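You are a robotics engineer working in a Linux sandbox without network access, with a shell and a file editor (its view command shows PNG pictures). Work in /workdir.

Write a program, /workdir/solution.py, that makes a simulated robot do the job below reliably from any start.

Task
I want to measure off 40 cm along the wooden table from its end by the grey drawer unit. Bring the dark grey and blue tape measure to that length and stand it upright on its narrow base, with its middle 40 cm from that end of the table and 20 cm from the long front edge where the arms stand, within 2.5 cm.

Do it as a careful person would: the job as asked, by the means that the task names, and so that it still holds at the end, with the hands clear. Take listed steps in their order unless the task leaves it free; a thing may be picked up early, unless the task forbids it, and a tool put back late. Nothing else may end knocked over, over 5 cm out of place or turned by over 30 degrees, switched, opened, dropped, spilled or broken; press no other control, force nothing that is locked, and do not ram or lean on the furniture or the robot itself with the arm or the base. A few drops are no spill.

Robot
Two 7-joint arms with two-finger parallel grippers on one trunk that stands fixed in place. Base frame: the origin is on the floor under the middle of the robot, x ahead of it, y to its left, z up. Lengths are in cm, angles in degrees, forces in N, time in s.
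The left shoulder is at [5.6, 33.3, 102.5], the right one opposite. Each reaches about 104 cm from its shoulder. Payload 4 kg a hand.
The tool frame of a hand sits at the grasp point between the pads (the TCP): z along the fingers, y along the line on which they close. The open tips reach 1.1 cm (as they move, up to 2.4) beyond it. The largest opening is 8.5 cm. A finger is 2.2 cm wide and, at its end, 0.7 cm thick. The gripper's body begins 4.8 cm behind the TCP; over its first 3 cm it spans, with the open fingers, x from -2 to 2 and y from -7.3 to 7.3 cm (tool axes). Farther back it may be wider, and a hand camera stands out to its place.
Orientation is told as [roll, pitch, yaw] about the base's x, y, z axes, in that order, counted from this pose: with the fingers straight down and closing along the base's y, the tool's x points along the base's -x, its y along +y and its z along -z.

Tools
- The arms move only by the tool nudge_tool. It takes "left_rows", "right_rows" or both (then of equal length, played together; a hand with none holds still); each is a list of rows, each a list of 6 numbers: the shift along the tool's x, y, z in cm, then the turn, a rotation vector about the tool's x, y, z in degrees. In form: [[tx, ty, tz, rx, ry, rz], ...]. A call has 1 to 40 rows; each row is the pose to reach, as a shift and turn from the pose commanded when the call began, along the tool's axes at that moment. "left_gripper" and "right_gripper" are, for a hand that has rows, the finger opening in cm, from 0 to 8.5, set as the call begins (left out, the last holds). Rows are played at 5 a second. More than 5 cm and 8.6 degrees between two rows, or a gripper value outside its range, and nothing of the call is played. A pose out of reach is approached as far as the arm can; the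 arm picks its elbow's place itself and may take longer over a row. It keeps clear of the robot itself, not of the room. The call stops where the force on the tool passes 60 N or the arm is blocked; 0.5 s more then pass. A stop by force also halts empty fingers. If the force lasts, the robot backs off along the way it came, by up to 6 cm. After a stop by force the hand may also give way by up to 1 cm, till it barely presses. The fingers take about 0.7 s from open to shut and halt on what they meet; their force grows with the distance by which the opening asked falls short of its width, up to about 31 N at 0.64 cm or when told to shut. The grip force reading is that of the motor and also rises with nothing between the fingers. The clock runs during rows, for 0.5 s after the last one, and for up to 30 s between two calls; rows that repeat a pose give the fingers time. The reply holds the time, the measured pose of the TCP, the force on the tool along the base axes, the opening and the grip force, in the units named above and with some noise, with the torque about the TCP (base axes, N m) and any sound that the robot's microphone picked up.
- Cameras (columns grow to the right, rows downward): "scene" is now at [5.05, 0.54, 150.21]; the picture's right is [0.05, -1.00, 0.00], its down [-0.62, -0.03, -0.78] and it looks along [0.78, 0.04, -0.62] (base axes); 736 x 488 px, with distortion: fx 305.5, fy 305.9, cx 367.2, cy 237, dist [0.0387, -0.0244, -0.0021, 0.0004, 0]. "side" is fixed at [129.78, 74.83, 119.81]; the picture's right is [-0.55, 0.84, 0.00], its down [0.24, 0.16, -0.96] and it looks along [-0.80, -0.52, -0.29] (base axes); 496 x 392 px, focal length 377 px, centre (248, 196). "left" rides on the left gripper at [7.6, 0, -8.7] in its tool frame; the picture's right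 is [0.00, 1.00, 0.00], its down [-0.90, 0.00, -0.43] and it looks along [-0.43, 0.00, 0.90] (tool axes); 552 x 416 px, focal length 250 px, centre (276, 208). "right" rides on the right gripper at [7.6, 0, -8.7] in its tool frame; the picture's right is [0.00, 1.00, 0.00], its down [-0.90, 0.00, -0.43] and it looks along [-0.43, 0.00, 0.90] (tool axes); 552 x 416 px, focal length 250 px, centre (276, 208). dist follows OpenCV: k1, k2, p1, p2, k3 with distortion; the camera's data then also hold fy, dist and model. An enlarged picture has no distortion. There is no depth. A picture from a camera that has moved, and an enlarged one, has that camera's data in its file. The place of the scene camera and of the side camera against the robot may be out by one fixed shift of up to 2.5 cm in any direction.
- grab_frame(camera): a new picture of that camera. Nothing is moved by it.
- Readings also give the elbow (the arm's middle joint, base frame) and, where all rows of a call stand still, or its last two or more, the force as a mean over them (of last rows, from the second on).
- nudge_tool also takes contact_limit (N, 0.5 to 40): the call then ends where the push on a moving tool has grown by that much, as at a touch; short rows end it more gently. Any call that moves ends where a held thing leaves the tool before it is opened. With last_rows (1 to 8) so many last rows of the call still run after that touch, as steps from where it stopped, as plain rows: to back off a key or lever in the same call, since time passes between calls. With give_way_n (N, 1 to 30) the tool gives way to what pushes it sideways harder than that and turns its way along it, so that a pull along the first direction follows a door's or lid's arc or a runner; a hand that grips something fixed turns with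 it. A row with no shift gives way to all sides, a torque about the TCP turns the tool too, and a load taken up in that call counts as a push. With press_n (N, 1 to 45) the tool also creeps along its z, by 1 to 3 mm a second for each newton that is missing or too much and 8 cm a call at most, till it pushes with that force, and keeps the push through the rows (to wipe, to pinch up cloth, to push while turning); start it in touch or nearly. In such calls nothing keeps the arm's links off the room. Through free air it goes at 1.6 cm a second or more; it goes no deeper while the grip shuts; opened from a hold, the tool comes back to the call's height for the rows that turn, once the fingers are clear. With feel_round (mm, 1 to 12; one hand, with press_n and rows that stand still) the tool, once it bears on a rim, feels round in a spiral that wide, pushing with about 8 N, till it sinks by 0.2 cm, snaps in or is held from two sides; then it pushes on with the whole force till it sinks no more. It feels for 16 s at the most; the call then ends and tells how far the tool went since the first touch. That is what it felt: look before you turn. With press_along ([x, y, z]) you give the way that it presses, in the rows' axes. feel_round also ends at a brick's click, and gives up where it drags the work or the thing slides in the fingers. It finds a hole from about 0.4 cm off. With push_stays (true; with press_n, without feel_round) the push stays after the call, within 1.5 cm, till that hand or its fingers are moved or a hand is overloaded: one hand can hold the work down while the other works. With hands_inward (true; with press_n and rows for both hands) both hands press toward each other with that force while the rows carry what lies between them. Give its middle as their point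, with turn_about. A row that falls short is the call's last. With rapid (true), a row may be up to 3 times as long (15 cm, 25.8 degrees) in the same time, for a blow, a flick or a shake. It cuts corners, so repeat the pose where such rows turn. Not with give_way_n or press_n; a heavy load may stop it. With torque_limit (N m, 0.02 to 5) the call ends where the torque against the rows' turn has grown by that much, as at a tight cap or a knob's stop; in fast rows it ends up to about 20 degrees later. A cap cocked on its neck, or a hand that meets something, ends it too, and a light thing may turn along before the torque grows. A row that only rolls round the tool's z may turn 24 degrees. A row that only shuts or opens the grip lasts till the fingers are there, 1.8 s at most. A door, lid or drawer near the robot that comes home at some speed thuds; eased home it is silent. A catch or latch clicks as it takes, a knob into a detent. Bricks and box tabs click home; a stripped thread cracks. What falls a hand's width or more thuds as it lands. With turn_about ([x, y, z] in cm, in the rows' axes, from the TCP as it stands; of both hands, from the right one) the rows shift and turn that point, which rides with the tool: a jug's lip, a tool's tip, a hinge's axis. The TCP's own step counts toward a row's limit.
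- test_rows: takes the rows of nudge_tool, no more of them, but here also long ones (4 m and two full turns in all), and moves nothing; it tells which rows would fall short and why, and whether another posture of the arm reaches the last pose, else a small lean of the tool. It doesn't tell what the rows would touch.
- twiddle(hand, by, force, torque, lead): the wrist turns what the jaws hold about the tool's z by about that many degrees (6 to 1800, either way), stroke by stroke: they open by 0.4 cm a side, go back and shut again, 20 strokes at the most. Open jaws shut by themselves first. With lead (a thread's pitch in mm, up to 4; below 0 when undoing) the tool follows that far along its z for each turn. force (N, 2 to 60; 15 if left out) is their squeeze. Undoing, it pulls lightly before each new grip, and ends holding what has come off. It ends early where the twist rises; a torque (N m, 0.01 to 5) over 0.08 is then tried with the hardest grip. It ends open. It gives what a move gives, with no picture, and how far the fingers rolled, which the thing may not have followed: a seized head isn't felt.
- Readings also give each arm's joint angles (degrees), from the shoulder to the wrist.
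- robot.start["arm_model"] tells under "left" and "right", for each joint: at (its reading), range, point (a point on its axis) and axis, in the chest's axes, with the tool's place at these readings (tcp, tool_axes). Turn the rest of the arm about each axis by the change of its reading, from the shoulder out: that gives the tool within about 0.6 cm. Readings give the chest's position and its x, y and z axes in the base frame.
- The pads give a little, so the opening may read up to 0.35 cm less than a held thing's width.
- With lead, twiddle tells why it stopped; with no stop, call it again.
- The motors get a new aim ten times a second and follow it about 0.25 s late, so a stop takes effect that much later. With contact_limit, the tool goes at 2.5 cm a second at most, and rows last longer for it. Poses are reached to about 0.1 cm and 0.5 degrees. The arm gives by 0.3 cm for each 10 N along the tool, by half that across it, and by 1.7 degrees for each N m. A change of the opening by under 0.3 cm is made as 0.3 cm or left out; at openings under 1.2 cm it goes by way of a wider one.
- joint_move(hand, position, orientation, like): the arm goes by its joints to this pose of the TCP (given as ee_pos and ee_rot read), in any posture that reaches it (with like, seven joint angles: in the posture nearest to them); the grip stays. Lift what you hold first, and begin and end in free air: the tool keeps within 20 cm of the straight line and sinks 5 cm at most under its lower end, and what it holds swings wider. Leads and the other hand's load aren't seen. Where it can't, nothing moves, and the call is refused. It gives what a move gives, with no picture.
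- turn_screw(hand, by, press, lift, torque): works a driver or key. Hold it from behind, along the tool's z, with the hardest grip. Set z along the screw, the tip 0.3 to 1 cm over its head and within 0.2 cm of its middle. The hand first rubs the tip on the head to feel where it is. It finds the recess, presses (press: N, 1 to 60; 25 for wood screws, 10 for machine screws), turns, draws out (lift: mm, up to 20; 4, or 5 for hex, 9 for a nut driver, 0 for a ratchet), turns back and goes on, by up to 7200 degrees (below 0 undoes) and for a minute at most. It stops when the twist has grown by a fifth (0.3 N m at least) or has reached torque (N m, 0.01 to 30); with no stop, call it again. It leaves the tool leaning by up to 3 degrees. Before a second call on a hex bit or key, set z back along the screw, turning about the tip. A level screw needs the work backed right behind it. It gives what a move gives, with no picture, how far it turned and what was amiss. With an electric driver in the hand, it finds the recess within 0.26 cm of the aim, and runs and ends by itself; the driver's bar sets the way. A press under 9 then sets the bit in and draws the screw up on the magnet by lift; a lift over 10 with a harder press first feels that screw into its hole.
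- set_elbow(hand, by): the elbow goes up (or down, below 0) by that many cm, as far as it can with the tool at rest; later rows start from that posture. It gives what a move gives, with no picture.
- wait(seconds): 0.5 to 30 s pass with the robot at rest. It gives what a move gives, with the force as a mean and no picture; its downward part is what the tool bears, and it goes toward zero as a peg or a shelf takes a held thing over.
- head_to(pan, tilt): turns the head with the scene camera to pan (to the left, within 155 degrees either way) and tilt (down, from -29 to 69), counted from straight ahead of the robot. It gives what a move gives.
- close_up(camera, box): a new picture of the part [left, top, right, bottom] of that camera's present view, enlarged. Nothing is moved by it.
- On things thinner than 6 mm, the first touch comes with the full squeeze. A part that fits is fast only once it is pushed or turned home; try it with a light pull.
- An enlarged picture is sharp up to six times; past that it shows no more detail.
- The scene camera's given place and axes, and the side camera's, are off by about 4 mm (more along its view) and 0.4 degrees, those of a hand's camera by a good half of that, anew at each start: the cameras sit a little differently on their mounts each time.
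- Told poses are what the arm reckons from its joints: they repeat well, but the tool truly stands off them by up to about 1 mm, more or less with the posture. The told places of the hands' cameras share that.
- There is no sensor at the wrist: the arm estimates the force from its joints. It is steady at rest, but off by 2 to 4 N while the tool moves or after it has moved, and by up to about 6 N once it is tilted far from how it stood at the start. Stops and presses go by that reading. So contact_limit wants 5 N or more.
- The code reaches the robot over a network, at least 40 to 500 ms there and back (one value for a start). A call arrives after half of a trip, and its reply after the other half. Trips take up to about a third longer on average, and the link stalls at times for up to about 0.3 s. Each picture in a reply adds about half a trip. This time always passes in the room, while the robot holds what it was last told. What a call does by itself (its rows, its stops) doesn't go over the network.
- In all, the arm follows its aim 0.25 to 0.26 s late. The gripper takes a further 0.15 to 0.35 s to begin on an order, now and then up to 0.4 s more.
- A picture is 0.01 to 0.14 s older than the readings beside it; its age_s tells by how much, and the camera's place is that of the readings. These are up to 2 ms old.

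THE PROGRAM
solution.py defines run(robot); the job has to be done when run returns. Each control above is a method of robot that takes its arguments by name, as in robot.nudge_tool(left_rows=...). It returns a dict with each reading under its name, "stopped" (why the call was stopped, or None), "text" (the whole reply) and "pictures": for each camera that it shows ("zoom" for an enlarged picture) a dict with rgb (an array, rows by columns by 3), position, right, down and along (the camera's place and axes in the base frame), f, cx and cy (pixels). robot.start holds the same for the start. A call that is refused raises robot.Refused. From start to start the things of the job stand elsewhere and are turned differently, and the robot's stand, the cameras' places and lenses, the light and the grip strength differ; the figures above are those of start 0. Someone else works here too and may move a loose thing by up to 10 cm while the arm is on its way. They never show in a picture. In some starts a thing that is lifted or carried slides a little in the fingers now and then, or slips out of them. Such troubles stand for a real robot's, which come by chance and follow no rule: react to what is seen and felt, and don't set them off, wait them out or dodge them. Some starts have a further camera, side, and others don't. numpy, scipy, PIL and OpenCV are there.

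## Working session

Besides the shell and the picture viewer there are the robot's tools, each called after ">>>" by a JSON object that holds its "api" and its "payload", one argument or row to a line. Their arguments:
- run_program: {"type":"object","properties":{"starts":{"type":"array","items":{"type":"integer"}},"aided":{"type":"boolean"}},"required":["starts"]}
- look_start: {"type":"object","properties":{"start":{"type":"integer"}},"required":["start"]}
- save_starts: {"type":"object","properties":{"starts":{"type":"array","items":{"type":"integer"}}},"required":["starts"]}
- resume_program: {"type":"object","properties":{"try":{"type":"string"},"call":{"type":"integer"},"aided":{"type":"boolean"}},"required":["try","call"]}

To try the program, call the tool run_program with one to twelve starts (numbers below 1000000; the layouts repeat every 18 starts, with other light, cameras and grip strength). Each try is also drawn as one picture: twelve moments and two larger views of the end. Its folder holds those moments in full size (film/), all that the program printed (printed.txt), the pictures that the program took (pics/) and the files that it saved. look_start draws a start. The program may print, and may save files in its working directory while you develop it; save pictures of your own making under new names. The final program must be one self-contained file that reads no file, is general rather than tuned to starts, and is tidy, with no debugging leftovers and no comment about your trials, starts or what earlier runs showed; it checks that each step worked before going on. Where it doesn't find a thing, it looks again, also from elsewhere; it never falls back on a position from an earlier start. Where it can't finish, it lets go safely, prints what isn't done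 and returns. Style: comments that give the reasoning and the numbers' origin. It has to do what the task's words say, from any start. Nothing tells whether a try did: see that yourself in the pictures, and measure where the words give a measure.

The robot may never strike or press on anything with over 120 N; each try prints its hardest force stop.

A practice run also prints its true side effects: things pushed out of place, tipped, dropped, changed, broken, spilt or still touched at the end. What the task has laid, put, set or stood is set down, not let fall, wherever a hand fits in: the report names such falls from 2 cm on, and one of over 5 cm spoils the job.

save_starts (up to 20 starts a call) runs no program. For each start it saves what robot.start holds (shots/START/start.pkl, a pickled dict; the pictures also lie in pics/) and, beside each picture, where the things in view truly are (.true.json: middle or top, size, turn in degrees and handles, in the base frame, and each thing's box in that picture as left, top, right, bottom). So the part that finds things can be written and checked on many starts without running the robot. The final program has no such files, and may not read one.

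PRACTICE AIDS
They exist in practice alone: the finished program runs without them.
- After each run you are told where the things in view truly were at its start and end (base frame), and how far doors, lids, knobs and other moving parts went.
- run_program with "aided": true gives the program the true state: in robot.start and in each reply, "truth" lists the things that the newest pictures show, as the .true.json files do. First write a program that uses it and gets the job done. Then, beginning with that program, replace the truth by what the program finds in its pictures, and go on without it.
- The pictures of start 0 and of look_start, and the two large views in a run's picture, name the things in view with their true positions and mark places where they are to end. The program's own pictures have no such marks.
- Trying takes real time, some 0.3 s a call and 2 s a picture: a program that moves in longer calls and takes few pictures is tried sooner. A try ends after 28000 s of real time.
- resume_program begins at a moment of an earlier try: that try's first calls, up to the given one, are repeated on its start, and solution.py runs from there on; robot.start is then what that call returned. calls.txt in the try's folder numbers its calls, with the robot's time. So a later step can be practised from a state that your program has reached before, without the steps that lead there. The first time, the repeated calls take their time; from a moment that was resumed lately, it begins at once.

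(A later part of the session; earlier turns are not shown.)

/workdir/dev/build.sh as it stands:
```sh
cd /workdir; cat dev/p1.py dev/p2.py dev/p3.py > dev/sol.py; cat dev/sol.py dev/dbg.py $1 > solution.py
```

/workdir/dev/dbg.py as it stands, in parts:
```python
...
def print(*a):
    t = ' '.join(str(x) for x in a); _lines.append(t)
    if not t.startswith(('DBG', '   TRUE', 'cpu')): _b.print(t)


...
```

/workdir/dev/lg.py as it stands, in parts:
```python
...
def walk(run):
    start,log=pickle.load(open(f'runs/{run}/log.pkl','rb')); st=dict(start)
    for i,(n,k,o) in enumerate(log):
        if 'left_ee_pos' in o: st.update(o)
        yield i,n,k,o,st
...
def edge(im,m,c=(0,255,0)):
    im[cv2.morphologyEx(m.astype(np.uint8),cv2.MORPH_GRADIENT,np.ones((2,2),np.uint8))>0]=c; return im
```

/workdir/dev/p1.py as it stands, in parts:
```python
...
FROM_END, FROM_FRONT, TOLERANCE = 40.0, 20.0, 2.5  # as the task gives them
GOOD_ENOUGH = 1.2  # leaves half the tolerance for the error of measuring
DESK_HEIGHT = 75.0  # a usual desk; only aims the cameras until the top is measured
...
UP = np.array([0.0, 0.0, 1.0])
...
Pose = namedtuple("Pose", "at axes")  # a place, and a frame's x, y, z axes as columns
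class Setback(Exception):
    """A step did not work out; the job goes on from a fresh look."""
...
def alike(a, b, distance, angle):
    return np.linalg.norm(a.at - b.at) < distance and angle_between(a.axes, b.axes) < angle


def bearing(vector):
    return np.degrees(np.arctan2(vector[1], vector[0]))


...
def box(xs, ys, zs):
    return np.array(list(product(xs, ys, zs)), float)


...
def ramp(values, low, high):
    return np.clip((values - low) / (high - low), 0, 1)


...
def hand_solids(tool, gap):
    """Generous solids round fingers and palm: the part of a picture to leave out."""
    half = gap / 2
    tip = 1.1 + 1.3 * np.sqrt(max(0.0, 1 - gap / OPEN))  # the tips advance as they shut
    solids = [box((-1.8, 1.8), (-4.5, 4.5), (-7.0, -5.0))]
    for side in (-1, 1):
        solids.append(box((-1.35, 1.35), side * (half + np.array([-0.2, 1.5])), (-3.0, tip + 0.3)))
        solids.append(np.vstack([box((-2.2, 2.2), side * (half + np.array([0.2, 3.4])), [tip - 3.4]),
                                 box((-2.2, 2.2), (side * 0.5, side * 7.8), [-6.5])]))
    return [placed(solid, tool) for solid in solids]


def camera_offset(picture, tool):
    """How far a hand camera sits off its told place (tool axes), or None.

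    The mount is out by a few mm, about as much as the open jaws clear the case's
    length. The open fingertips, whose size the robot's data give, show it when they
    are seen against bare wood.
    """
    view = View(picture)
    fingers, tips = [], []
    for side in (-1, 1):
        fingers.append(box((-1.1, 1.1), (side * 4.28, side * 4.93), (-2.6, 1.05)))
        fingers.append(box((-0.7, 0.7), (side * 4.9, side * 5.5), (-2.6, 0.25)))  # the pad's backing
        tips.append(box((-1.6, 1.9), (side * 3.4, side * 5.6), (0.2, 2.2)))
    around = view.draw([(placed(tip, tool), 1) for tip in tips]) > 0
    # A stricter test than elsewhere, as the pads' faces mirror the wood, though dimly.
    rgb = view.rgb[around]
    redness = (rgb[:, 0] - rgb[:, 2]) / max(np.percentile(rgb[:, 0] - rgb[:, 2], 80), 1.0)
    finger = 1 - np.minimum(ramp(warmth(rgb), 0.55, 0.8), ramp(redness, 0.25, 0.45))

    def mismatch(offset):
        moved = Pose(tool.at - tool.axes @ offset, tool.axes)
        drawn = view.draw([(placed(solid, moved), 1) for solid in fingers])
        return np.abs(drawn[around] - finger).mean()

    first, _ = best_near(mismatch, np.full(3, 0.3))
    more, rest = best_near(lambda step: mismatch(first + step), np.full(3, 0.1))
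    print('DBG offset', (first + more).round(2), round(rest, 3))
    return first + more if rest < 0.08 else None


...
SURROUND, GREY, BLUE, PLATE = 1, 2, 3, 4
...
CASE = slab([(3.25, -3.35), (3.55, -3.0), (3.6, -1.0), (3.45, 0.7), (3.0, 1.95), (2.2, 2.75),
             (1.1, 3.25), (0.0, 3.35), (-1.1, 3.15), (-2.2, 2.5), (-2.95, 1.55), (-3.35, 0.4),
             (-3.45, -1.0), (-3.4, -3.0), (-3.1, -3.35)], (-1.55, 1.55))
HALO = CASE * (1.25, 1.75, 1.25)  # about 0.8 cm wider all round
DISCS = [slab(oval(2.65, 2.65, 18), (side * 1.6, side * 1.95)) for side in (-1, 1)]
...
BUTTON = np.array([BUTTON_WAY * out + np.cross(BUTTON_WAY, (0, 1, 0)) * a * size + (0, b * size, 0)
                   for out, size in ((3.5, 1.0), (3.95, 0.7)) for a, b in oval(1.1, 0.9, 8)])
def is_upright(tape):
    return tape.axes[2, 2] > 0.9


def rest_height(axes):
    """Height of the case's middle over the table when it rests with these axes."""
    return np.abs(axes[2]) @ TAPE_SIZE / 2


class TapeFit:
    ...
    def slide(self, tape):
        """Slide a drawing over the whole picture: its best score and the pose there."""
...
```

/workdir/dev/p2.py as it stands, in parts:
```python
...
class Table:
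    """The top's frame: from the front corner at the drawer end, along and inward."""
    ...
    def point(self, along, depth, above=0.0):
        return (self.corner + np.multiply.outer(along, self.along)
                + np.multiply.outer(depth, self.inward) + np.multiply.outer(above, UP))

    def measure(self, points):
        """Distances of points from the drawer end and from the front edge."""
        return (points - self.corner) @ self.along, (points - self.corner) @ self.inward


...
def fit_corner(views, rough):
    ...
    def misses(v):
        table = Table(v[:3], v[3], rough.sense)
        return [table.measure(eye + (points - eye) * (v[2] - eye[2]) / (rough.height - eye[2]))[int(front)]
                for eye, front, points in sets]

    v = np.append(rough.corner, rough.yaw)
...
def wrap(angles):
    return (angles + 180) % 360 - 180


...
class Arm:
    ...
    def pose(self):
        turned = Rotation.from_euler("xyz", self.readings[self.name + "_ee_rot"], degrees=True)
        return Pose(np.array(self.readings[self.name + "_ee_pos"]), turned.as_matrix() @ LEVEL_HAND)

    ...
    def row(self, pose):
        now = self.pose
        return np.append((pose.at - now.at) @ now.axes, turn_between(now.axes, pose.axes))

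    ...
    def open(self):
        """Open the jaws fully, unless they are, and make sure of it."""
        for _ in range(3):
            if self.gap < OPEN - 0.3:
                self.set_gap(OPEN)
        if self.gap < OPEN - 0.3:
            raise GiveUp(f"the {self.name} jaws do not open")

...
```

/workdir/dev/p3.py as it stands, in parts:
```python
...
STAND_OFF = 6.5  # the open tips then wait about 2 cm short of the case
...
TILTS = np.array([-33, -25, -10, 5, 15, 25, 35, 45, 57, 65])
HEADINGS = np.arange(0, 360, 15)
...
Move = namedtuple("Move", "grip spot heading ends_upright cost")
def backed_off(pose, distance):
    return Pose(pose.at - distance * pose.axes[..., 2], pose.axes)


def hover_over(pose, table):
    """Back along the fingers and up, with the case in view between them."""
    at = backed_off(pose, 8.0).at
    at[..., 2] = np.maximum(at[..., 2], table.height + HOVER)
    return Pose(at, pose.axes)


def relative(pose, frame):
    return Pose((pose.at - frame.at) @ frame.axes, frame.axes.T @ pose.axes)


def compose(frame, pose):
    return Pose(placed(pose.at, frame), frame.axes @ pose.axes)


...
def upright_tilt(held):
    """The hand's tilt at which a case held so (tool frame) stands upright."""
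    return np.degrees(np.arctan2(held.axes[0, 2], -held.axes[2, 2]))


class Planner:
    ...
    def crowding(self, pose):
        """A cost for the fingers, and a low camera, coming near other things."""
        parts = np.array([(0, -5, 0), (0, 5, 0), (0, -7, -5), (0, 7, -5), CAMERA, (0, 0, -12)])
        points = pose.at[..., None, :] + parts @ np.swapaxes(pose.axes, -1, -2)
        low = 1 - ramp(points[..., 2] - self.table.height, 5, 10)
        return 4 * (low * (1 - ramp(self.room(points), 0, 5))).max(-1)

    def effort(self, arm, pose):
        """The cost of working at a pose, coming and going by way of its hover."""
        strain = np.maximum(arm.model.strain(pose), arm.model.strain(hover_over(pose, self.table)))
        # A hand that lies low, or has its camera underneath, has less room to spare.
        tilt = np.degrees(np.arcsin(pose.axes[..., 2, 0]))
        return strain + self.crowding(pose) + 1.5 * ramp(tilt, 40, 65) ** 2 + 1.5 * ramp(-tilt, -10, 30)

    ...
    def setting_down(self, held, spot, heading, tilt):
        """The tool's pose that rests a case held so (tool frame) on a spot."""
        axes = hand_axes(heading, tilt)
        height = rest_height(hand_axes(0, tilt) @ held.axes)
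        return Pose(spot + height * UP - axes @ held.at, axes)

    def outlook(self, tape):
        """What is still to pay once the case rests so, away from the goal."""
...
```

```bash
cd /workdir && cat dev/p3.py
```

```text
# ---------------------------------------------------------------- planning

LIFT = 2.5  # clears cables and flat things, and leaves it little way to fall if it slips
TURN_OVER = 6.5  # height of its middle while it is stood up: a corner is 4.9 cm away
LANE = 14.0  # depth at which it is carried: far from the edge, short of the clutter
HOVER = 15.0  # joint moves may sink 5 cm, and must still clear the 6.7 cm case
STAND_OFF = 6.5  # the open tips then wait about 2 cm short of the case
# Past these tilts the wrist (leaning forward) or the camera (leaning back) nears the table.
TILTS = np.array([-33, -25, -10, 5, 15, 25, 35, 45, 57, 65])
HEADINGS = np.arange(0, 360, 15)
ONE_MOVE = 5.0  # the cost of one more pick and place, in units of strain

Grip = namedtuple("Grip", "arm axis tilt pose cost")  # axis: the case's, across the jaws
Move = namedtuple("Move", "grip spot heading ends_upright cost")


def backed_off(pose, distance):
    return Pose(pose.at - distance * pose.axes[..., 2], pose.axes)


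def hover_over(pose, table):
    """Back along the fingers and up, with the case in view between them."""
    at = backed_off(pose, 8.0).at
    at[..., 2] = np.maximum(at[..., 2], table.height + HOVER)
    return Pose(at, pose.axes)


def relative(pose, frame):
    return Pose((pose.at - frame.at) @ frame.axes, frame.axes.T @ pose.axes)


def compose(frame, pose):
    return Pose(placed(pose.at, frame), frame.axes @ pose.axes)


def holding(tape, held):
    """The tool's pose that brings a case held so (tool frame) to a pose."""
    axes = tape.axes @ held.axes.T
    return Pose(tape.at - axes @ held.at, axes)


def upright_tilt(held):
    """The hand's tilt at which a case held so (tool frame) stands upright."""
    return np.degrees(np.arctan2(held.axes[0, 2], -held.axes[2, 2]))


class Planner:
    """Chooses arm, grip and resting place for the next move."""

    def __init__(self, arms, table, room):
        self.arms, self.table, self.room = arms, table, room
        self.goal = table.point(FROM_END, FROM_FRONT)
        self.ease = {}

    def crowding(self, pose):
        """A cost for the fingers, and a low camera, coming near other things."""
        parts = np.array([(0, -5, 0), (0, 5, 0), (0, -7, -5), (0, 7, -5), CAMERA, (0, 0, -12)])
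        points = pose.at[..., None, :] + parts @ np.swapaxes(pose.axes, -1, -2)
        low = 1 - ramp(points[..., 2] - self.table.height, 5, 10)
        return 4 * (low * (1 - ramp(self.room(points), 0, 5))).max(-1)

    def effort(self, arm, pose):
        """The cost of working at a pose, coming and going by way of its hover."""
        strain = np.maximum(arm.model.strain(pose), arm.model.strain(hover_over(pose, self.table)))
        # A hand that lies low, or has its camera underneath, has less room to spare.
        tilt = np.degrees(np.arcsin(pose.axes[..., 2, 0]))
        return strain + self.crowding(pose) + 1.5 * ramp(tilt, 40, 65) ** 2 + 1.5 * ramp(-tilt, -10, 30)

    def grip_pose(self, tape, axis, heading, tilt):
        axes = hand_axes(heading, tilt)
        # On the faces the pads sit over the reel, 1.2 cm short of the middle to leave
        # the palm room. On the rim they have to reach its widest part.
        at = tape.at - axes[..., 2] * (1.2 if axis == 1 else 0.0)
        # The lowest corner of a pad (tip 1.7 cm out on a wide grip, 2.3 on a narrow one)
        # keeps 0.5 cm off the table.
        lean = np.radians(np.abs(tilt))
        hang = (2.3 if axis == 1 else 1.7) * np.cos(lean) + 1.1 * np.sin(lean)
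        at[..., 2] = np.maximum(at[..., 2], self.table.height + hang + 0.5)
        return Pose(at, axes)

    def grips(self, tape):
        """All grips in reach, with the jaws across one of the case's level axes."""
        found = []
        for axis in np.flatnonzero(np.abs(tape.axes[2]) < 0.5):
            headings, tilts = (a.ravel() for a in np.meshgrid(
                bearing(tape.axes[:, axis]) + np.array([-90, 90]), TILTS))
            poses = self.grip_pose(tape, axis, headings, tilts)
            for arm in self.arms:
                # The faces leave the jaws more room and hold it better against tipping.
                costs = self.effort(arm, poses) + (0.0 if axis == 1 else 0.7)
                found += [Grip(arm, axis, tilts[i], Pose(poses.at[i], poses.axes[i]), costs[i])
                          for i in np.flatnonzero(np.isfinite(costs))]
        return found

    def setting_down(self, held, spot, heading, tilt):
        """The tool's pose that rests a case held so (tool frame) on a spot."""
        axes = hand_axes(heading, tilt)
        height = rest_height(hand_axes(0, tilt) @ held.axes)
        return Pose(spot + height * UP - axes @ held.at, axes)

    def outlook(self, tape):
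        """What is still to pay once the case rests so, away from the goal."""
        best = 3 * ONE_MOVE
        for grip in self.grips(tape):
            held = relative(tape, grip.pose)
            tilt = upright_tilt(held)
            if grip.axis == 2 or not TILTS[0] - 3 < tilt < TILTS[-1] + 3:
                continue
            key = (grip.arm.name, round(tilt))
            if key not in self.ease:
                self.ease[key] = self.effort(grip.arm, self.setting_down(held, self.goal, HEADINGS, tilt)).min()
            best = min(best, grip.cost + min(self.ease[key], 2 * ONE_MOVE))
        if not is_upright(tape):
            # Standing it up is easiest with its base pointing away from the robot.
            best += ONE_MOVE * (2 + tape.axes[:, 2] @ self.table.inward)
        return ONE_MOVE + best

    def relay_spots(self):
        """Free spots in the lane, from one shoulder's line to the other's."""
        ends = [self.table.measure(arm.model.shoulder)[0] for arm in self.arms]
        spots = self.table.point(np.linspace(*ends, 7), LANE - 2)
        along, _ = self.table.measure(spots)
        return list(spots[(self.room(spots) > 9) & (along > 12)])

    def moves(self, tape, grips, spots):
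        """The moves with these grips, cheapest first; the goal is always among the spots."""
        found, outlooks = [], {}
        for grip in grips:
            held = relative(tape, grip.pose)
            ways = {is_upright(tape): grip.tilt}
            if not is_upright(tape) and grip.axis != 2 and TILTS[0] - 3 < upright_tilt(held) < TILTS[-1] + 3:
                ways[True] = upright_tilt(held)
            first = bearing(grip.pose.axes[:, 1]) + 90
            for (ends_upright, tilt), (index, spot) in product(ways.items(), enumerate([self.goal] + spots)):
                poses = self.setting_down(held, spot, first + HEADINGS, tilt)
                costs = (grip.cost + self.effort(grip.arm, poses) + np.abs(wrap(HEADINGS)) / 180
                         + np.linalg.norm(spot - tape.at) / 100)
                for i in np.flatnonzero(np.isfinite(costs)):
                    after = compose(Pose(poses.at[i], poses.axes[i]), held)
                    key = (index, *np.round(after.axes.ravel() * 20).astype(int))
                    if key not in outlooks:
                        outlooks[key] = 0.0 if index == 0 and is_upright(after) else self.outlook(after)
                    found.append(Move(grip, spot, first + HEADINGS[i], ends_upright, costs[i] + outlooks[key]))
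        return sorted(found, key=lambda move: move.cost)

    def route(self, start, end):
        """Poses of the case from one resting place to just over another, along the lane."""
        (along0, depth0), (along1, depth1) = self.table.measure(start.at), self.table.measure(end.at)
        stops = [(0.0, depth0), (1.0, depth1)]
        among_things = ramp(depth0, FROM_FRONT - 2, FROM_FRONT + 4)  # then straight out first
        if abs(along1 - along0) > 20 or among_things == 1:
            stops[1:1] = [(0.3 * (1 - among_things), LANE), (0.7, LANE)]
        whole = turn_between(start.axes, end.axes)
        tips_over = start.axes[2] @ end.axes[2] < 0.8
        height = TURN_OVER if tips_over else rest_height(end.axes) + LIFT
        return [Pose(self.table.point(along0 + share * (along1 - along0), depth, height),
                     start.axes @ turn(whole, share)) for share, depth in stops]


# ---------------------------------------------------------------- the job

class Job:
    MOST_STEPS = 40  # approaches and moves; two to four do when nothing goes wrong

    def __init__(self, robot):
        self.robot = robot
        readings = dict(robot.start)
        self.arms = [Arm(robot, name, readings) for name in ("left", "right")]
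        self.table = self.planner = self.plan = None
        self.busy = None  # the arm that is out over the table
        self.held = None  # the case's pose in that arm's tool frame, while it is held
        self.last_seen = None  # where to look for it next
        self.fell = False  # it got to where it rests by falling
        self.failed = []  # grips that did not work out
        self.approaches = 0  # since the last attempt to grip

    # ---- getting about

    def clear_view(self):
        """Park the arm that is out."""
        if self.busy:
            self.busy.rise(self.table.height + HOVER)
            self.busy.park()
            self.busy = None

    def bring(self, arm, pose):
        """Bring one arm to a pose high over the table, with the other out of its way."""
        if self.busy is not arm:
            self.clear_view()
        self.busy = arm
        arm.rise(self.table.height + HOVER)
        arm.travel(pose)

    def bring_camera(self, arm, spot):
        """Hold the hand camera over a spot, looking about straight down."""
        # The camera looks 25 degrees more steeply down than the fingers point.
        tilts = np.array([25, 35, 45, 55])
        axes = hand_axes(bearing(spot - arm.model.shoulder), tilts)
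        poses = Pose(spot - axes @ CAMERA, axes)
        best = np.argmin(arm.model.strain(poses) + tilts / 20)
        self.bring(arm, Pose(poses.at[best], poses.axes[best]))

    def nearest_arm(self, spot):
        return min(self.arms, key=lambda arm: np.linalg.norm(arm.model.shoulder - spot))

    def head_view(self, pan, tilt):
        self.robot.head_to(pan=float(pan), tilt=float(tilt))
        return View(self.robot.grab_frame(camera="scene")["pictures"]["scene"])

    def survey(self, tilt=45):
        """Two overlapping head views, which take in the table from end to end."""
        self.clear_view()
        return [self.head_view(pan, tilt) for pan in (-30, 30)]

    # ---- measuring

    def find_table(self):
        for arm in self.arms:
            arm.park()
        for tilt in (45, 35, 55):
            views = self.survey(tilt)
            self.plan = Plan(views, DESK_HEIGHT)
            self.table = self.plan.rough_table()
            if self.table:
                return views
        raise GiveUp("the table was not found")

    def calibrate(self, arm):
        """Find a hand camera's offset once, with the open fingers over bare wood."""
        if arm.camera_offset is not None:
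            return
        arm.open()
        line, _ = self.table.measure(arm.model.shoulder)
        shifts = np.arange(-24, 25, 8)
        spots = self.table.point(line + shifts, LANE, HOVER)
        # From this height the fingertips hide wood up to 13 cm to either side.
        bare = cv2.blur(self.plan.wood.astype(np.float32), self.plan.window(26))
        shares = self.plan.lookup(bare, spots) - np.abs(shifts) / 2000
        for spot in spots[np.argsort(-shares)[:3]]:
            # At this tilt the camera is plumb over the fingertips.
            self.bring(arm, Pose(spot, hand_axes(bearing(spot - arm.model.shoulder), 38)))
            arm.camera_offset = camera_offset(arm.picture(), arm.pose)
            if arm.camera_offset is not None:
                return
        arm.camera_offset = np.zeros(3)  # the told place still serves, with less to spare

    def measure_table(self):
        """Fix the corner, the edges' direction and the height with a hand camera."""
        rough = self.table
        arm = self.nearest_arm(rough.corner)
        self.calibrate(arm)
        # Far enough inside both edges to be over the top in spite of the rough fit, and
        # 20 cm apart, which gives the height to about 2 mm.
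        for stations in (((12, 8, 36), (32, 12, 36)), ((16, 14, 42), (36, 8, 42))):
            views = []
            for station in stations:
                self.bring_camera(arm, rough.point(*station))
                views.append(arm.view(arm.picture()))
            table = fit_corner(views, rough)
            if table:
                self.table = table
                return
        raise GiveUp("the table's corner could not be measured")

    def search(self, views=None):
        """The tape measure's rough pose, from the head or else from the hands."""
        tape = (self.search_with_head(views or self.survey(45))
                or self.search_with_hands() or self.search_with_head(self.survey(55)))
        if not tape:
            raise GiveUp("the tape measure is nowhere to be seen on the table")
        return tape

    def candidates(self, views, count):
        level = self.table.height + 2.5  # between its middle when lying and when standing
        return Plan(views, level).tape_like_spots(self.table, count)

    def search_with_head(self, views):
        self.plan = Plan(views, self.table.height)
        for spot in self.candidates(views, 6):
            tape = self.look_with_head(spot)
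            if tape:
                return tape
        return None

    def search_with_hands(self):
        """Look down on the table stretch by stretch, as far as the arms reach."""
        for along in range(20, 141, 30):
            station = self.table.point(along, LANE, 38)
            arm = self.nearest_arm(station)
            try:
                self.bring_camera(arm, station)
            except Setback:
                continue
            for spot in self.candidates([arm.view(arm.picture())], 2):
                tape = self.look(arm, spot, 9)
                if tape:
                    return tape
        return None

    def look_with_head(self, spot):
        """The tape measure's rough pose from the head, if it rests near a spot."""
        self.clear_view()
        sight = unit(spot - self.robot.start["pictures"]["scene"]["position"])
        view = self.head_view(bearing(sight), np.degrees(np.arcsin(-sight[2])))
        picture = close_up(self.robot, "scene", view, spot, 10)
        return TapeFit(View(picture, scale=HEAD_SCALE), self.table).at_rest(spot)

    def look(self, arm, spot, radius):
        """The tape measure's pose from a hand camera, if it rests near a spot."""
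        tape = TapeFit(arm.close_view(spot, radius), self.table).at_rest(spot)
        # Cut off by the picture's border, its round case could be read as rolled over.
        if tape and np.linalg.norm(tape.at - spot) > radius - 5:
            tape = TapeFit(arm.close_view(tape.at, 7), self.table).at_rest(tape.at)
        return tape

    def look_in_hand(self, arm):
        """Where the case now sits between the jaws (tool frame); None if it isn't there."""
        tool = arm.pose
        tape = compose(tool, self.held)
        fit = TapeFit(arm.close_view(tape.at - UP, 6.5), self.table)
        across, in_plane = tool.axes[:, 1], tool.axes.T[::2]
        # The pads only let it slide in their own plane, and its weight takes it down.
        starts = [Pose(tape.at - sag * UP, tape.axes) for sag in (0, 1.2, 2.4)]
        slid = max((fit.settle(start, in_plane) for start in starts), key=fit.score)
        starts = [Pose(slid.at, turn(across, angle) @ slid.axes) for angle in (0, -20, 20)]
        swung = max((fit.settle(start, in_plane, across) for start in starts), key=fit.score)
        print('DBG in hand', (slid.at - tape.at).round(2), slid.at.round(2), 'q', round(fit.quality(slid), 2), 'swung', round(upright_tilt(relative(swung, tool)) - upright_tilt(self.held), 1), 'q', round(fit.quality(swung), 2))
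        # Its round outline tells little of a swing, so that has to fit clearly better.
        best = swung if fit.quality(swung) > fit.quality(slid) + 0.1 else slid
        if fit.quality(best) < LIKELY:
            return None
        # One camera judges distance poorly, but the case can't have sunk into the table.
        sunk = max(0.0, self.table.height + rest_height(best.axes) - best.at[2])
        return relative(Pose(best.at + sunk * UP, best.axes), tool)

    def is_finished(self, tape):
        """Whether it stands on the mark, and is still seen there with the hands clear."""
        miss = np.linalg.norm((tape.at - self.planner.goal)[:2])
        # One that fell onto the mark is still picked up and set down properly.
        if self.fell or miss > GOOD_ENOUGH or not is_upright(tape):
            return False
        seen = self.look_with_head(tape.at)
        # The head may be out by 2.5 cm, and by twice that along a slanted line of sight.
        return bool(seen) and is_upright(seen) and np.linalg.norm(seen.at - tape.at) < 6

    # ---- handling

    def choose(self, tape):
        """The moves, best first, that go with the best grip for the case resting so."""
        room = self.plan.room(self.table, tape.at)
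        self.planner = Planner(self.arms, self.table, lambda points: self.plan.lookup(room, points))
        grips = [grip._replace(cost=grip.cost + self.bias(grip))
                 for grip in self.planner.grips(tape)]
        moves = self.planner.moves(tape, grips, self.planner.relay_spots())
        if not moves:
            raise GiveUp("the tape measure is out of both arms' reach")
        m = moves[0]; print('DBG choose', m.grip.arm.name, 'axis', m.grip.axis, 'tilt', m.grip.tilt, 'from', round(bearing(m.grip.pose.axes[:, 1]) + 90), 'to', m.spot.round(1), round(wrap(m.heading)), m.ends_upright, round(m.cost, 1), len(moves))
        return [move for move in moves if move.grip is moves[0].grip]

    def bias(self, grip):
        """A cost that makes a failed grip give way, and keeps plans from flipping to and fro."""
        failures = sum(grip.arm is bad.arm and alike(grip.pose, bad.pose, 3, 6)
                       for bad in self.failed)
        return 3.0 * failures - max(self.approaches, 1) * self.is_poised(grip)

    def is_poised(self, grip):
        return grip.arm is self.busy and alike(grip.arm.pose, hover_over(grip.pose, self.table), 5, 9)

    def resting_pose(self, move, held):
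        """The tool's pose at the end of a move, levelling out any swing of the case."""
        tilt = move.grip.tilt
        if move.ends_upright:
            tilt = np.clip(upright_tilt(held), TILTS[0] - 5, TILTS[-1] + 5)
        return self.planner.setting_down(held, move.spot, move.heading, tilt)

    def workable(self, moves, tape):
        """The first of these moves that the arm can follow all the way from where it is."""
        grip = moves[0].grip
        held = relative(tape, grip.pose)
        for move in moves[:12]:
            end = self.resting_pose(move, held)
            carried = [holding(stop, held) for stop in self.planner.route(tape, compose(end, held))]
            path = [backed_off(grip.pose, STAND_OFF), grip.pose, *carried, end, backed_off(end, STAND_OFF)]
            if move.cost < moves[0].cost + ONE_MOVE and grip.arm.can_follow(path):
                return move
        raise Setback(f"the {grip.arm.name} arm can't follow that move through")

    def pick(self, grip, tape):
        """Close in with a look at each stage, as someone may move it meanwhile, and grip."""
        arm = grip.arm
        arm.open()
        arm.reach(backed_off(grip.pose, STAND_OFF), 2.0)
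        seen = self.look(arm, tape.at, 7)
        if not seen or not alike(seen, tape, 1.2, 12):
            raise Setback("the tape measure is no longer where it was seen")
        pose = compose(seen, relative(grip.pose, tape))
        arm.reach(backed_off(pose, STAND_OFF - 0.5), 1.0)
        arm.reach(pose, 0.5, contact_limit=9)
        # From this close the fingers hide part of it and the discs mirror the room,
        # so this look only has to bear out the last one.
        fit = TapeFit(arm.close_view(seen.at, 7), self.table)
        last = fit.settle(seen, LEVEL, UP)
        print('DBG last', (last.at - seen.at).round(2), round(angle_between(last.axes, seen.axes), 1), 'q', round(fit.quality(last), 2))
        if fit.quality(last) < LIKELY or not alike(last, seen, 1.2, 15):
            raise Setback("the tape measure is not between the fingers")
        # Shutting, the jaws centre the case and square it with themselves.
        self.held = Pose(relative(last, arm.pose).at * (1, 0, 1), relative(seen, pose).axes)
        arm.set_gap(0.0)
        self.check_gap(grip)

    def check_gap(self, grip):
        if abs(grip.arm.gap - TAPE_SIZE[grip.axis]) > 0.7:  # twice what the pads give
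            raise Setback(f"the jaws are {grip.arm.gap:.1f} cm apart: no good hold on the tape measure")

    def carry(self, move):
        """Lift and carry in legs, checking the hold after each."""
        arm, first_hold = move.grip.arm, self.held
        end = compose(self.resting_pose(move, self.held), self.held)
        for leg, stop in enumerate(self.planner.route(compose(arm.pose, self.held), end)):
            arm.reach(holding(stop, self.held), 2.0)
            self.check_gap(move.grip)
            if leg == 0:
                continue
            # A slide along flat faces leaves the gap as it is; only the camera shows it.
            seen = self.look_in_hand(arm)
            if seen and not alike(seen, self.held, 0.5, 6):  # more than the fit's own scatter
                self.held = seen
            if not alike(self.held, first_hold, 1.6, 30):  # the pads are nearly off its middle
                raise Setback("the tape measure has slid in the fingers")

    def place(self, move):
        arm = move.grip.arm
        end = self.resting_pose(move, self.held)
        if angle_between(arm.pose.axes, end.axes) > 2:
            arm.reach(Pose(end.at + LIFT * UP, end.axes), 1.0, contact_limit=9)
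        self.set_down(arm, end)

    def set_down(self, arm, end):
        """Lower the case till the table bears it, then open and draw back."""
        # The force reading drifts by up to 4 N in motion, hence no lower limits. The last
        # stretch is crept, so that the stop's 0.25 s delay adds only a millimetre.
        if arm.pose.at[2] > end.at[2] + 1.0:
            arm.glide(Pose(end.at + 0.8 * UP, end.axes), 0.3, contact_limit=7)
        if not arm.glide(Pose(end.at - 1.0 * UP, end.axes), 0.08, contact_limit=6):
            arm.glide(Pose(end.at - 3.0 * UP, end.axes), 0.08, contact_limit=6)
        arm.open()
        self.held = None
        self.withdraw(arm)

    def withdraw(self, arm):
        """Back off along the fingers, so that they pass the case, and then up."""
        work = arm.pose
        arm.glide(backed_off(work, STAND_OFF), 1.0)
        arm.glide(hover_over(work, self.table), 2.0)

    def recover(self):
        """After a setback: put down what is still held, and get the hand clear."""
        arm = self.busy
        if arm is None:
            return
        if self.held:
            arm.wait(1.0)  # fingers that have lost it take that long to shut
            tool = arm.pose
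            tape = compose(tool, self.held)
            self.last_seen = tape.at
            if arm.gap > 1.5:
                drop = tape.at[2] - self.table.height - rest_height(tape.axes)
                self.set_down(arm, Pose(tool.at - drop * UP, tool.axes))
            else:
                self.held, self.fell = None, True
                arm.set_gap(0.0)
                arm.rise(self.table.height + HOVER - 3)
                arm.open()
                arm.glide(hover_over(tool, self.table), 2.0)
        elif arm.pose.at[2] < self.table.height + HOVER - 1:
            self.withdraw(arm)

    def step(self, moves, tape, close):
        """Get one step on from a sighting, `close` if a hand camera has just made it."""
        grip = moves[0].grip
        self.last_seen = tape.at
        if not close or not self.is_poised(grip):
            self.approaches += 1
            self.calibrate(grip.arm)
            self.bring(grip.arm, hover_over(grip.pose, self.table))
            return
        self.approaches = 0
        move = self.workable(moves, tape)
        self.pick(grip, tape)
        self.carry(move)
        self.place(move)
        self.last_seen, self.fell = move.spot + 3 * UP, False

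    def bring_to_mark(self, tape):
        """Act and look by turns, from a rough sighting on; gives the final pose."""
        close = False
        for _ in range(self.MOST_STEPS):
            moves = self.choose(tape)
            try:
                self.step(moves, tape, close)
            except Setback as setback:
                print(f"Looking again: {setback}.")
                self.failed.append(moves[0].grip)
                self.recover()
            tape = self.busy and self.look(self.busy, self.last_seen, 10)
            if tape and self.is_finished(tape):
                return tape
            close = bool(tape and self.busy)
            if not close:
                tape = self.search()
        raise GiveUp("too many attempts have failed")

    def work(self):
        views = self.find_table()
        self.measure_table()
        tape = self.bring_to_mark(self.search(views))
        along, depth = self.table.measure(tape.at)
        print(f"Done: the tape measure stands {along:.1f} cm from the drawer end "
              f"and {depth:.1f} cm from the front edge.")


def run(robot):
    troubles = (GiveUp, Setback, robot.Refused)
    job = Job(robot)
    try:
        job.work()
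    except troubles as trouble:
        print(f"Not done: the tape measure is not known to stand on the mark; {trouble}.")
        with suppress(*troubles):
            job.recover()
            job.clear_view()
```

```bash
cd /workdir && grep -n "" dev/p1.py dev/p2.py dev/p3.py | grep -v DBG | awk -F: '{l=$0; sub(/^[^:]*:[^:]*:/,"",l); if (length(l)>100) print $1":"$2": ("length(l)") "l}'; cat dev/dbg.py; cat dev/knock.py; cat dev/sum.py
```

```text
dev/p1.py:196: (101)         solids.append(np.vstack([box((-2.2, 2.2), side * (half + np.array([0.2, 3.4])), [tip - 3.4]),
dev/p1.py:212: (101)         fingers.append(box((-0.7, 0.7), (side * 4.9, side * 5.5), (-2.6, 0.25)))  # the pad's backing
dev/p1.py:297: (101)         solids = [(HALO, SURROUND), (DISCS[0], BLUE), (DISCS[1], BLUE), (BUTTON, BLUE), (CASE, GREY)]
dev/p1.py:345: (103)             found = [self.slide(Pose(np.append(spot[:2], self.table.height + rest_height(axes)), axes))
dev/p2.py:69: (102)         ends = {1: np.median([row.min() for row in rows]), -1: np.median([row.max() for row in rows])}
dev/p2.py:140: (107)         return [table.measure(eye + (points - eye) * (v[2] - eye[2]) / (rough.height - eye[2]))[int(front)]
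dev/p2.py:194: (109)         cos = np.clip((self.upper ** 2 + reach ** 2 - self.fore ** 2) / (2 * self.upper * reach), -1, 0.9999)
dev/p2.py:198: (101)         upper_axes, fore_axes = (np.stack([np.cross(hinge, z), hinge, z], -1) for z in (upper, fore))
dev/p3.py:69: (104)         return strain + self.crowding(pose) + 1.5 * ramp(tilt, 40, 65) ** 2 + 1.5 * ramp(-tilt, -10, 30)
dev/p3.py:113: (112)                 self.ease[key] = self.effort(grip.arm, self.setting_down(held, self.goal, HEADINGS, tilt)).min()
dev/p3.py:133: (109)             if not is_upright(tape) and grip.axis != 2 and TILTS[0] - 3 < upright_tilt(held) < TILTS[-1] + 3:
dev/p3.py:136: (109)             for (ends_upright, tilt), (index, spot) in product(ways.items(), enumerate([self.goal] + spots)):
dev/p3.py:144: (104)                         outlooks[key] = 0.0 if index == 0 and is_upright(after) else self.outlook(after)
dev/p3.py:145: (111)                     found.append(Move(grip, spot, first + HEADINGS[i], ends_upright, costs[i] + outlooks[key]))
dev/p3.py:150: (101)         (along0, depth0), (along1, depth1) = self.table.measure(start.at), self.table.measure(end.at)
dev/p3.py:369: (102)         return grip.arm is self.busy and alike(grip.arm.pose, hover_over(grip.pose, self.table), 5, 9)
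dev/p3.py:385: (107)             path = [backed_off(grip.pose, STAND_OFF), grip.pose, *carried, end, backed_off(end, STAND_OFF)]
dev/p3.py:415: (104)             raise Setback(f"the jaws are {grip.arm.gap:.1f} cm apart: no good hold on the tape measure")


import builtins as _b
_lines = []
def print(*a):
    t = ' '.join(str(x) for x in a); _lines.append(t)
    if not t.startswith(('DBG', '   TRUE', 'cpu')): _b.print(t)


class _Spy:
    def __init__(s, r): s.r = r; s.start = r.start; s.Refused = r.Refused; s.log = []
    def __getattr__(s, n):
        f = getattr(s.r, n)
        def g(**k):
            out = f(**k); s.log.append((n, k, out))
            for t in out.get('truth') or []:
                if t['name'] == 'tape measure' and n in ('close_up',): print('   TRUE', t['centre'], t['yaw'], t['tilt'], t['foot_top_z'])
            return out
        return g
_run = run
def run(robot):
    import pickle, time
    spy = _Spy(robot); t0 = time.process_time()
    try: _run(spy)
    finally:
        pickle.dump((robot.start, spy.log), open('log.pkl', 'wb')); print('cpu', round(time.process_time() - t0, 1)); open('dbg.txt', 'w').write('\n'.join(_lines) + '\n')
    

def _work(self):
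    global FROM_END, FROM_FRONT
    rng = np.random.default_rng(int(abs(self.robot.start['pictures']['scene']['position'][0]) * 1e4))
    views = self.find_table()
    self.plan = Plan(views, DESK_HEIGHT)
    self.measure_table()
    tape = self.search(views)
    FROM_END, FROM_FRONT = rng.uniform(35, 100), rng.uniform(12, 17)
    # park the tape at a random place and turn
    want = rng.uniform(-180, 180)
    moves0 = Planner.moves
    def moves(s, tape, grips, spots):
        ms = moves0(s, tape, grips, [])
        def yaw(m): return bearing(tape.axes[:, 0]) + m.heading - (bearing(m.grip.pose.axes[:, 1]) + 90)
        return sorted([m._replace(cost=m.cost + abs(wrap(2 * (yaw(m) - want))) / 40) for m in ms], key=lambda m: m.cost)
    Planner.moves = moves
    seen = []
    look0 = Job.look
    def look(s, *a):
        t = look0(s, *a); seen.append(t); return t
    Job.look = look
    self.bring_to_mark(tape)
    Planner.moves = moves0
    tape = seen[-1]
    best = []
    for sign in rng.permutation([-1, 1]):
        for g in self.planner.grips(tape):
            if g.axis == 0 and -26 < g.tilt + 55 * sign < 62:
                end = Pose(g.pose.at + 0.8 * UP, hand_axes(bearing(g.pose.axes[:, 1]) + 90, g.tilt + 55 * sign))
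                c = g.cost + self.planner.effort(g.arm, end)
                if np.isfinite(c) and g.arm.model.strain(end) < 3: best.append((c + rng.uniform(0, 3), g, end))
    _, g, end = min(best, key=lambda b: b[0])
    arm = g.arm
    self.calibrate(arm)
    self.bring(arm, hover_over(g.pose, self.table))
    self.pick(g, tape)
    arm.glide(Pose(arm.pose.at + 1.2 * UP, arm.pose.axes))
    arm.glide(end, 2.0)
    arm.set_gap(OPEN); self.held = None
    self.withdraw(arm)
    print('KNOCKED', tape.at.round(1), 'yaw', round(bearing(tape.axes[:, 0])))
    FROM_END, FROM_FRONT = 40.0, 20.0
    self.failed = []
    self.bring_to_mark(self.search())
Job.work = _work
import sys,re,glob
for d in sorted(glob.glob(f'runs/{sys.argv[1]}_start*'),key=lambda x:int(x.split('start')[1])):
    print('==',d)
    for l in open(d+'/dbg.txt'):
        if re.search(sys.argv[2],l): print(l.rstrip().replace('DBG ','')[:170])
```

```bash
cd /workdir && cp -r dev dev_backup_$(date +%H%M) && cat > /tmp/ed.py <<'EOF'
def sub(path, old, new):
    s = open(path).read()
    assert s.count(old) == 1, (path, old, s.count(old))
    open(path, 'w').write(s.replace(old, new))

p1, p2, p3 = 'dev/p1.py', 'dev/p2.py', 'dev/p3.py'
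sub(p1, '''        solids.append(box((-1.35, 1.35), side * (half + np.array([-0.2, 1.5])), (-3.0, tip + 0.3)))
        solids.append(np.vstack([box((-2.2, 2.2), side * (half + np.array([0.2, 3.4])), [tip - 3.4]),
                                 box((-2.2, 2.2), (side * 0.5, side * 7.8), [-6.5])]))
''', '''        pad = box((-1.35, 1.35), side * (half + np.array([-0.2, 1.5])), (-3.0, tip + 0.3))
        knuckle = box((-2.2, 2.2), side * (half + np.array([0.2, 3.4])), [tip - 3.4])
        root = box((-2.2, 2.2), (side * 0.5, side * 7.8), [-6.5])
        solids += [pad, np.vstack([knuckle, root])]
''')
sub(p1, '''        fingers.append(box((-1.1, 1.1), (side * 4.28, side * 4.93), (-2.6, 1.05)))
        fingers.append(box((-0.7, 0.7), (side * 4.9, side * 5.5), (-2.6, 0.25)))  # the pad's backing
''', '''        pad = box((-1.1, 1.1), (side * 4.28, side * 4.93), (-2.6, 1.05))
        backing = box((-0.7, 0.7), (side * 4.9, side * 5.5), (-2.6, 0.25))
        fingers += [pad, backing]
''')
sub(p1, '''        solids = [(HALO, SURROUND), (DISCS[0], BLUE), (DISCS[1], BLUE), (BUTTON, BLUE), (CASE, GREY)]
''', '''        # Far parts first, then the case, then the parts that face the camera.
        solids = [(HALO, SURROUND), *((part, BLUE) for part in (*DISCS, BUTTON)), (CASE, GREY)]
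''')
sub(p1, '''            found = [self.slide(Pose(np.append(spot[:2], self.table.height + rest_height(axes)), axes))
                     for axes in turned]
''', '''            foot = np.append(spot[:2], self.table.height)
            found = [self.slide(Pose(foot + rest_height(axes) * UP, axes)) for axes in turned]
''')
sub(p2, '''        ends = {1: np.median([row.min() for row in rows]), -1: np.median([row.max() for row in rows])}
        tables = [Table(edge.point(end, 0), edge.yaw, sense) for sense, end in ends.items()]
        return min(tables, key=self.warmth_beyond)
''', '''        right, left = np.median([(row.min(), row.max()) for row in rows], axis=0)
        return min(Table(edge.point(right, 0), edge.yaw, 1),
                   Table(edge.point(left, 0), edge.yaw, -1), key=self.warmth_beyond)
''')
sub(p2, '''        table = Table(v[:3], v[3], rough.sense)
        return [table.measure(eye + (points - eye) * (v[2] - eye[2]) / (rough.height - eye[2]))[int(front)]
                for eye, front, points in sets]
''', '''        table, found = Table(v[:3], v[3], rough.sense), []
        for eye, front, points in sets:
            stretch = (table.height - eye[2]) / (rough.height - eye[2])
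            along, depth = table.measure(eye + (points - eye) * stretch)
            found.append(depth if front else along)
        return found
''')
sub(p2, '''        cos = np.clip((self.upper ** 2 + reach ** 2 - self.fore ** 2) / (2 * self.upper * reach), -1, 0.9999)
''', '''        cos = (self.upper ** 2 + reach ** 2 - self.fore ** 2) / (2 * self.upper * reach)
        cos = np.clip(cos, -1, 0.9999)
''')
sub(p2, '''        upper_axes, fore_axes = (np.stack([np.cross(hinge, z), hinge, z], -1) for z in (upper, fore))
''', '''        upper_axes, fore_axes = (np.stack([np.cross(hinge, z), hinge, z], -1)
                                 for z in (upper, fore))
''')
sub(p3, '''        return strain + self.crowding(pose) + 1.5 * ramp(tilt, 40, 65) ** 2 + 1.5 * ramp(-tilt, -10, 30)
''', '''        lowness = ramp(tilt, 40, 65) ** 2 + ramp(-tilt, -10, 30)
        return strain + self.crowding(pose) + 1.5 * lowness
''')
sub(p3, '''def upright_tilt(held):
    """The hand's tilt at which a case held so (tool frame) stands upright."""
    return np.degrees(np.arctan2(held.axes[0, 2], -held.axes[2, 2]))
''', '''def upright_tilt(held):
    """The hand's tilt at which a case held so (tool frame) stands upright."""
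    return np.degrees(np.arctan2(held.axes[0, 2], -held.axes[2, 2]))


def can_stand_up(grip, held):
    """Whether this grip leaves the base free, and an allowed tilt brings it underneath."""
    return grip.axis != 2 and TILTS[0] - 3 < upright_tilt(held) < TILTS[-1] + 3
''')
sub(p3, '''            tilt = upright_tilt(held)
            if grip.axis == 2 or not TILTS[0] - 3 < tilt < TILTS[-1] + 3:
                continue
            key = (grip.arm.name, round(tilt))
            if key not in self.ease:
                self.ease[key] = self.effort(grip.arm, self.setting_down(held, self.goal, HEADINGS, tilt)).min()
''', '''            if not can_stand_up(grip, held):
                continue
            tilt = upright_tilt(held)
            key = (grip.arm.name, round(tilt))
            if key not in self.ease:
                poses = self.setting_down(held, self.goal, HEADINGS, tilt)
                self.ease[key] = self.effort(grip.arm, poses).min()
''')
sub(p3, '''        found, outlooks = [], {}
        for grip in grips:
            held = relative(tape, grip.pose)
            ways = {is_upright(tape): grip.tilt}
            if not is_upright(tape) and grip.axis != 2 and TILTS[0] - 3 < upright_tilt(held) < TILTS[-1] + 3:
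                ways[True] = upright_tilt(held)
            first = bearing(grip.pose.axes[:, 1]) + 90
            for (ends_upright, tilt), (index, spot) in product(ways.items(), enumerate([self.goal] + spots)):
                poses = self.setting_down(held, spot, first + HEADINGS, tilt)
                costs = (grip.cost + self.effort(grip.arm, poses) + np.abs(wrap(HEADINGS)) / 180
                         + np.linalg.norm(spot - tape.at) / 100)
                for i in np.flatnonzero(np.isfinite(costs)):
                    after = compose(Pose(poses.at[i], poses.axes[i]), held)
                    key = (index, *np.round(after.axes.ravel() * 20).astype(int))
                    if key not in outlooks:
                        outlooks[key] = 0.0 if index == 0 and is_upright(after) else self.outlook(after)
                    found.append(Move(grip, spot, first + HEADINGS[i], ends_upright, costs[i] + outlooks[key]))
''', '''        found, outlooks = [], {}
        for grip in grips:
            held = relative(tape, grip.pose)
            ways = {is_upright(tape): grip.tilt}
            if not is_upright(tape) and can_stand_up(grip, held):
                ways[True] = upright_tilt(held)
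            headings = bearing(grip.pose.axes[:, 1]) + 90 + HEADINGS
            for (ends_upright, tilt), spot in product(ways.items(), [self.goal] + spots):
                poses = self.setting_down(held, spot, headings, tilt)
                # Of equally easy moves, the one with the least turn and the shortest way.
                costs = (grip.cost + self.effort(grip.arm, poses) + np.abs(wrap(HEADINGS)) / 180
                         + np.linalg.norm(spot - tape.at) / 100)
                for i in np.flatnonzero(np.isfinite(costs)):
                    after = compose(Pose(poses.at[i], poses.axes[i]), held)
                    key = (*spot, *np.round(after.axes.ravel() * 20).astype(int))
                    if key not in outlooks:
                        done = spot is self.goal and is_upright(after)
                        outlooks[key] = 0.0 if done else self.outlook(after)
                    cost = costs[i] + outlooks[key]
                    found.append(Move(grip, spot, headings[i], ends_upright, cost))
''')
sub(p3, '''        (along0, depth0), (along1, depth1) = self.table.measure(start.at), self.table.measure(end.at)
''', '''        along0, depth0 = self.table.measure(start.at)
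        along1, depth1 = self.table.measure(end.at)
''')
sub(p3, '''        return grip.arm is self.busy and alike(grip.arm.pose, hover_over(grip.pose, self.table), 5, 9)
''', '''        """Whether the arm already hovers about where this grip is begun from."""
        hover = hover_over(grip.pose, self.table)
        return grip.arm is self.busy and alike(grip.arm.pose, hover, 5, 9)
''')
sub(p3, '''            path = [backed_off(grip.pose, STAND_OFF), grip.pose, *carried, end, backed_off(end, STAND_OFF)]
''', '''            path = [backed_off(grip.pose, STAND_OFF), grip.pose, *carried,
                    end, backed_off(end, STAND_OFF)]
''')
sub(p3, '''            raise Setback(f"the jaws are {grip.arm.gap:.1f} cm apart: no good hold on the tape measure")
''', '''            raise Setback(f"no good hold, with the jaws {grip.arm.gap:.1f} cm apart")
''')
EOF
python3 /tmp/ed.py && sh dev/build.sh && grep -v DBG dev/sol.py > dev/final.py && awk 'length>100{print FILENAME": "FNR": "length}' dev/final.py; python3 -c "
import ast,sys
src=open('/workdir/dev/final.py').read()
t=ast.parse(src)
import collections,re
names=collections.Counter(re.findall(r'[A-Za-z_][A-Za-z_0-9]*',src))
defs=set()
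for n in ast.walk(t):
    if isinstance(n,(ast.FunctionDef,ast.ClassDef)): defs.add(n.name)
    if isinstance(n,ast.Name) and isinstance(n.ctx,ast.Store): defs.add(n.id)
    if isinstance(n,ast.alias): defs.add(n.asname or n.name)
    if isinstance(n,ast.Attribute) and isinstance(n.ctx,ast.Store): defs.add(n.attr)
    if isinstance(n,ast.arg): defs.add(n.arg)
print([d for d in defs if names[d]<2])
"; wc -l dev/final.py
```

```text
['TOLERANCE', 'run']
1230 dev/final.py
```

```bash
cd /workdir && python3 - <<'EOF'
s=open('dev/p1.py').read()
old="GOOD_ENOUGH = 1.2  # leaves half the tolerance for the error of measuring"
assert old in s
open('dev/p1.py','w').write(s.replace(old,"GOOD_ENOUGH = TOLERANCE / 2  # leaves the other half for the error of measuring"))
EOF
sh dev/build.sh && python3 -c "import ast;ast.parse(open('solution.py').read())" && tail -5 solution.py
```

```text
    spy = _Spy(robot); t0 = time.process_time()
    try: _run(spy)
    finally:
        pickle.dump((robot.start, spy.log), open('log.pkl', 'wb')); print('cpu', round(time.process_time() - t0, 1)); open('dbg.txt', 'w').write('\n'.join(_lines) + '\n')
    
```

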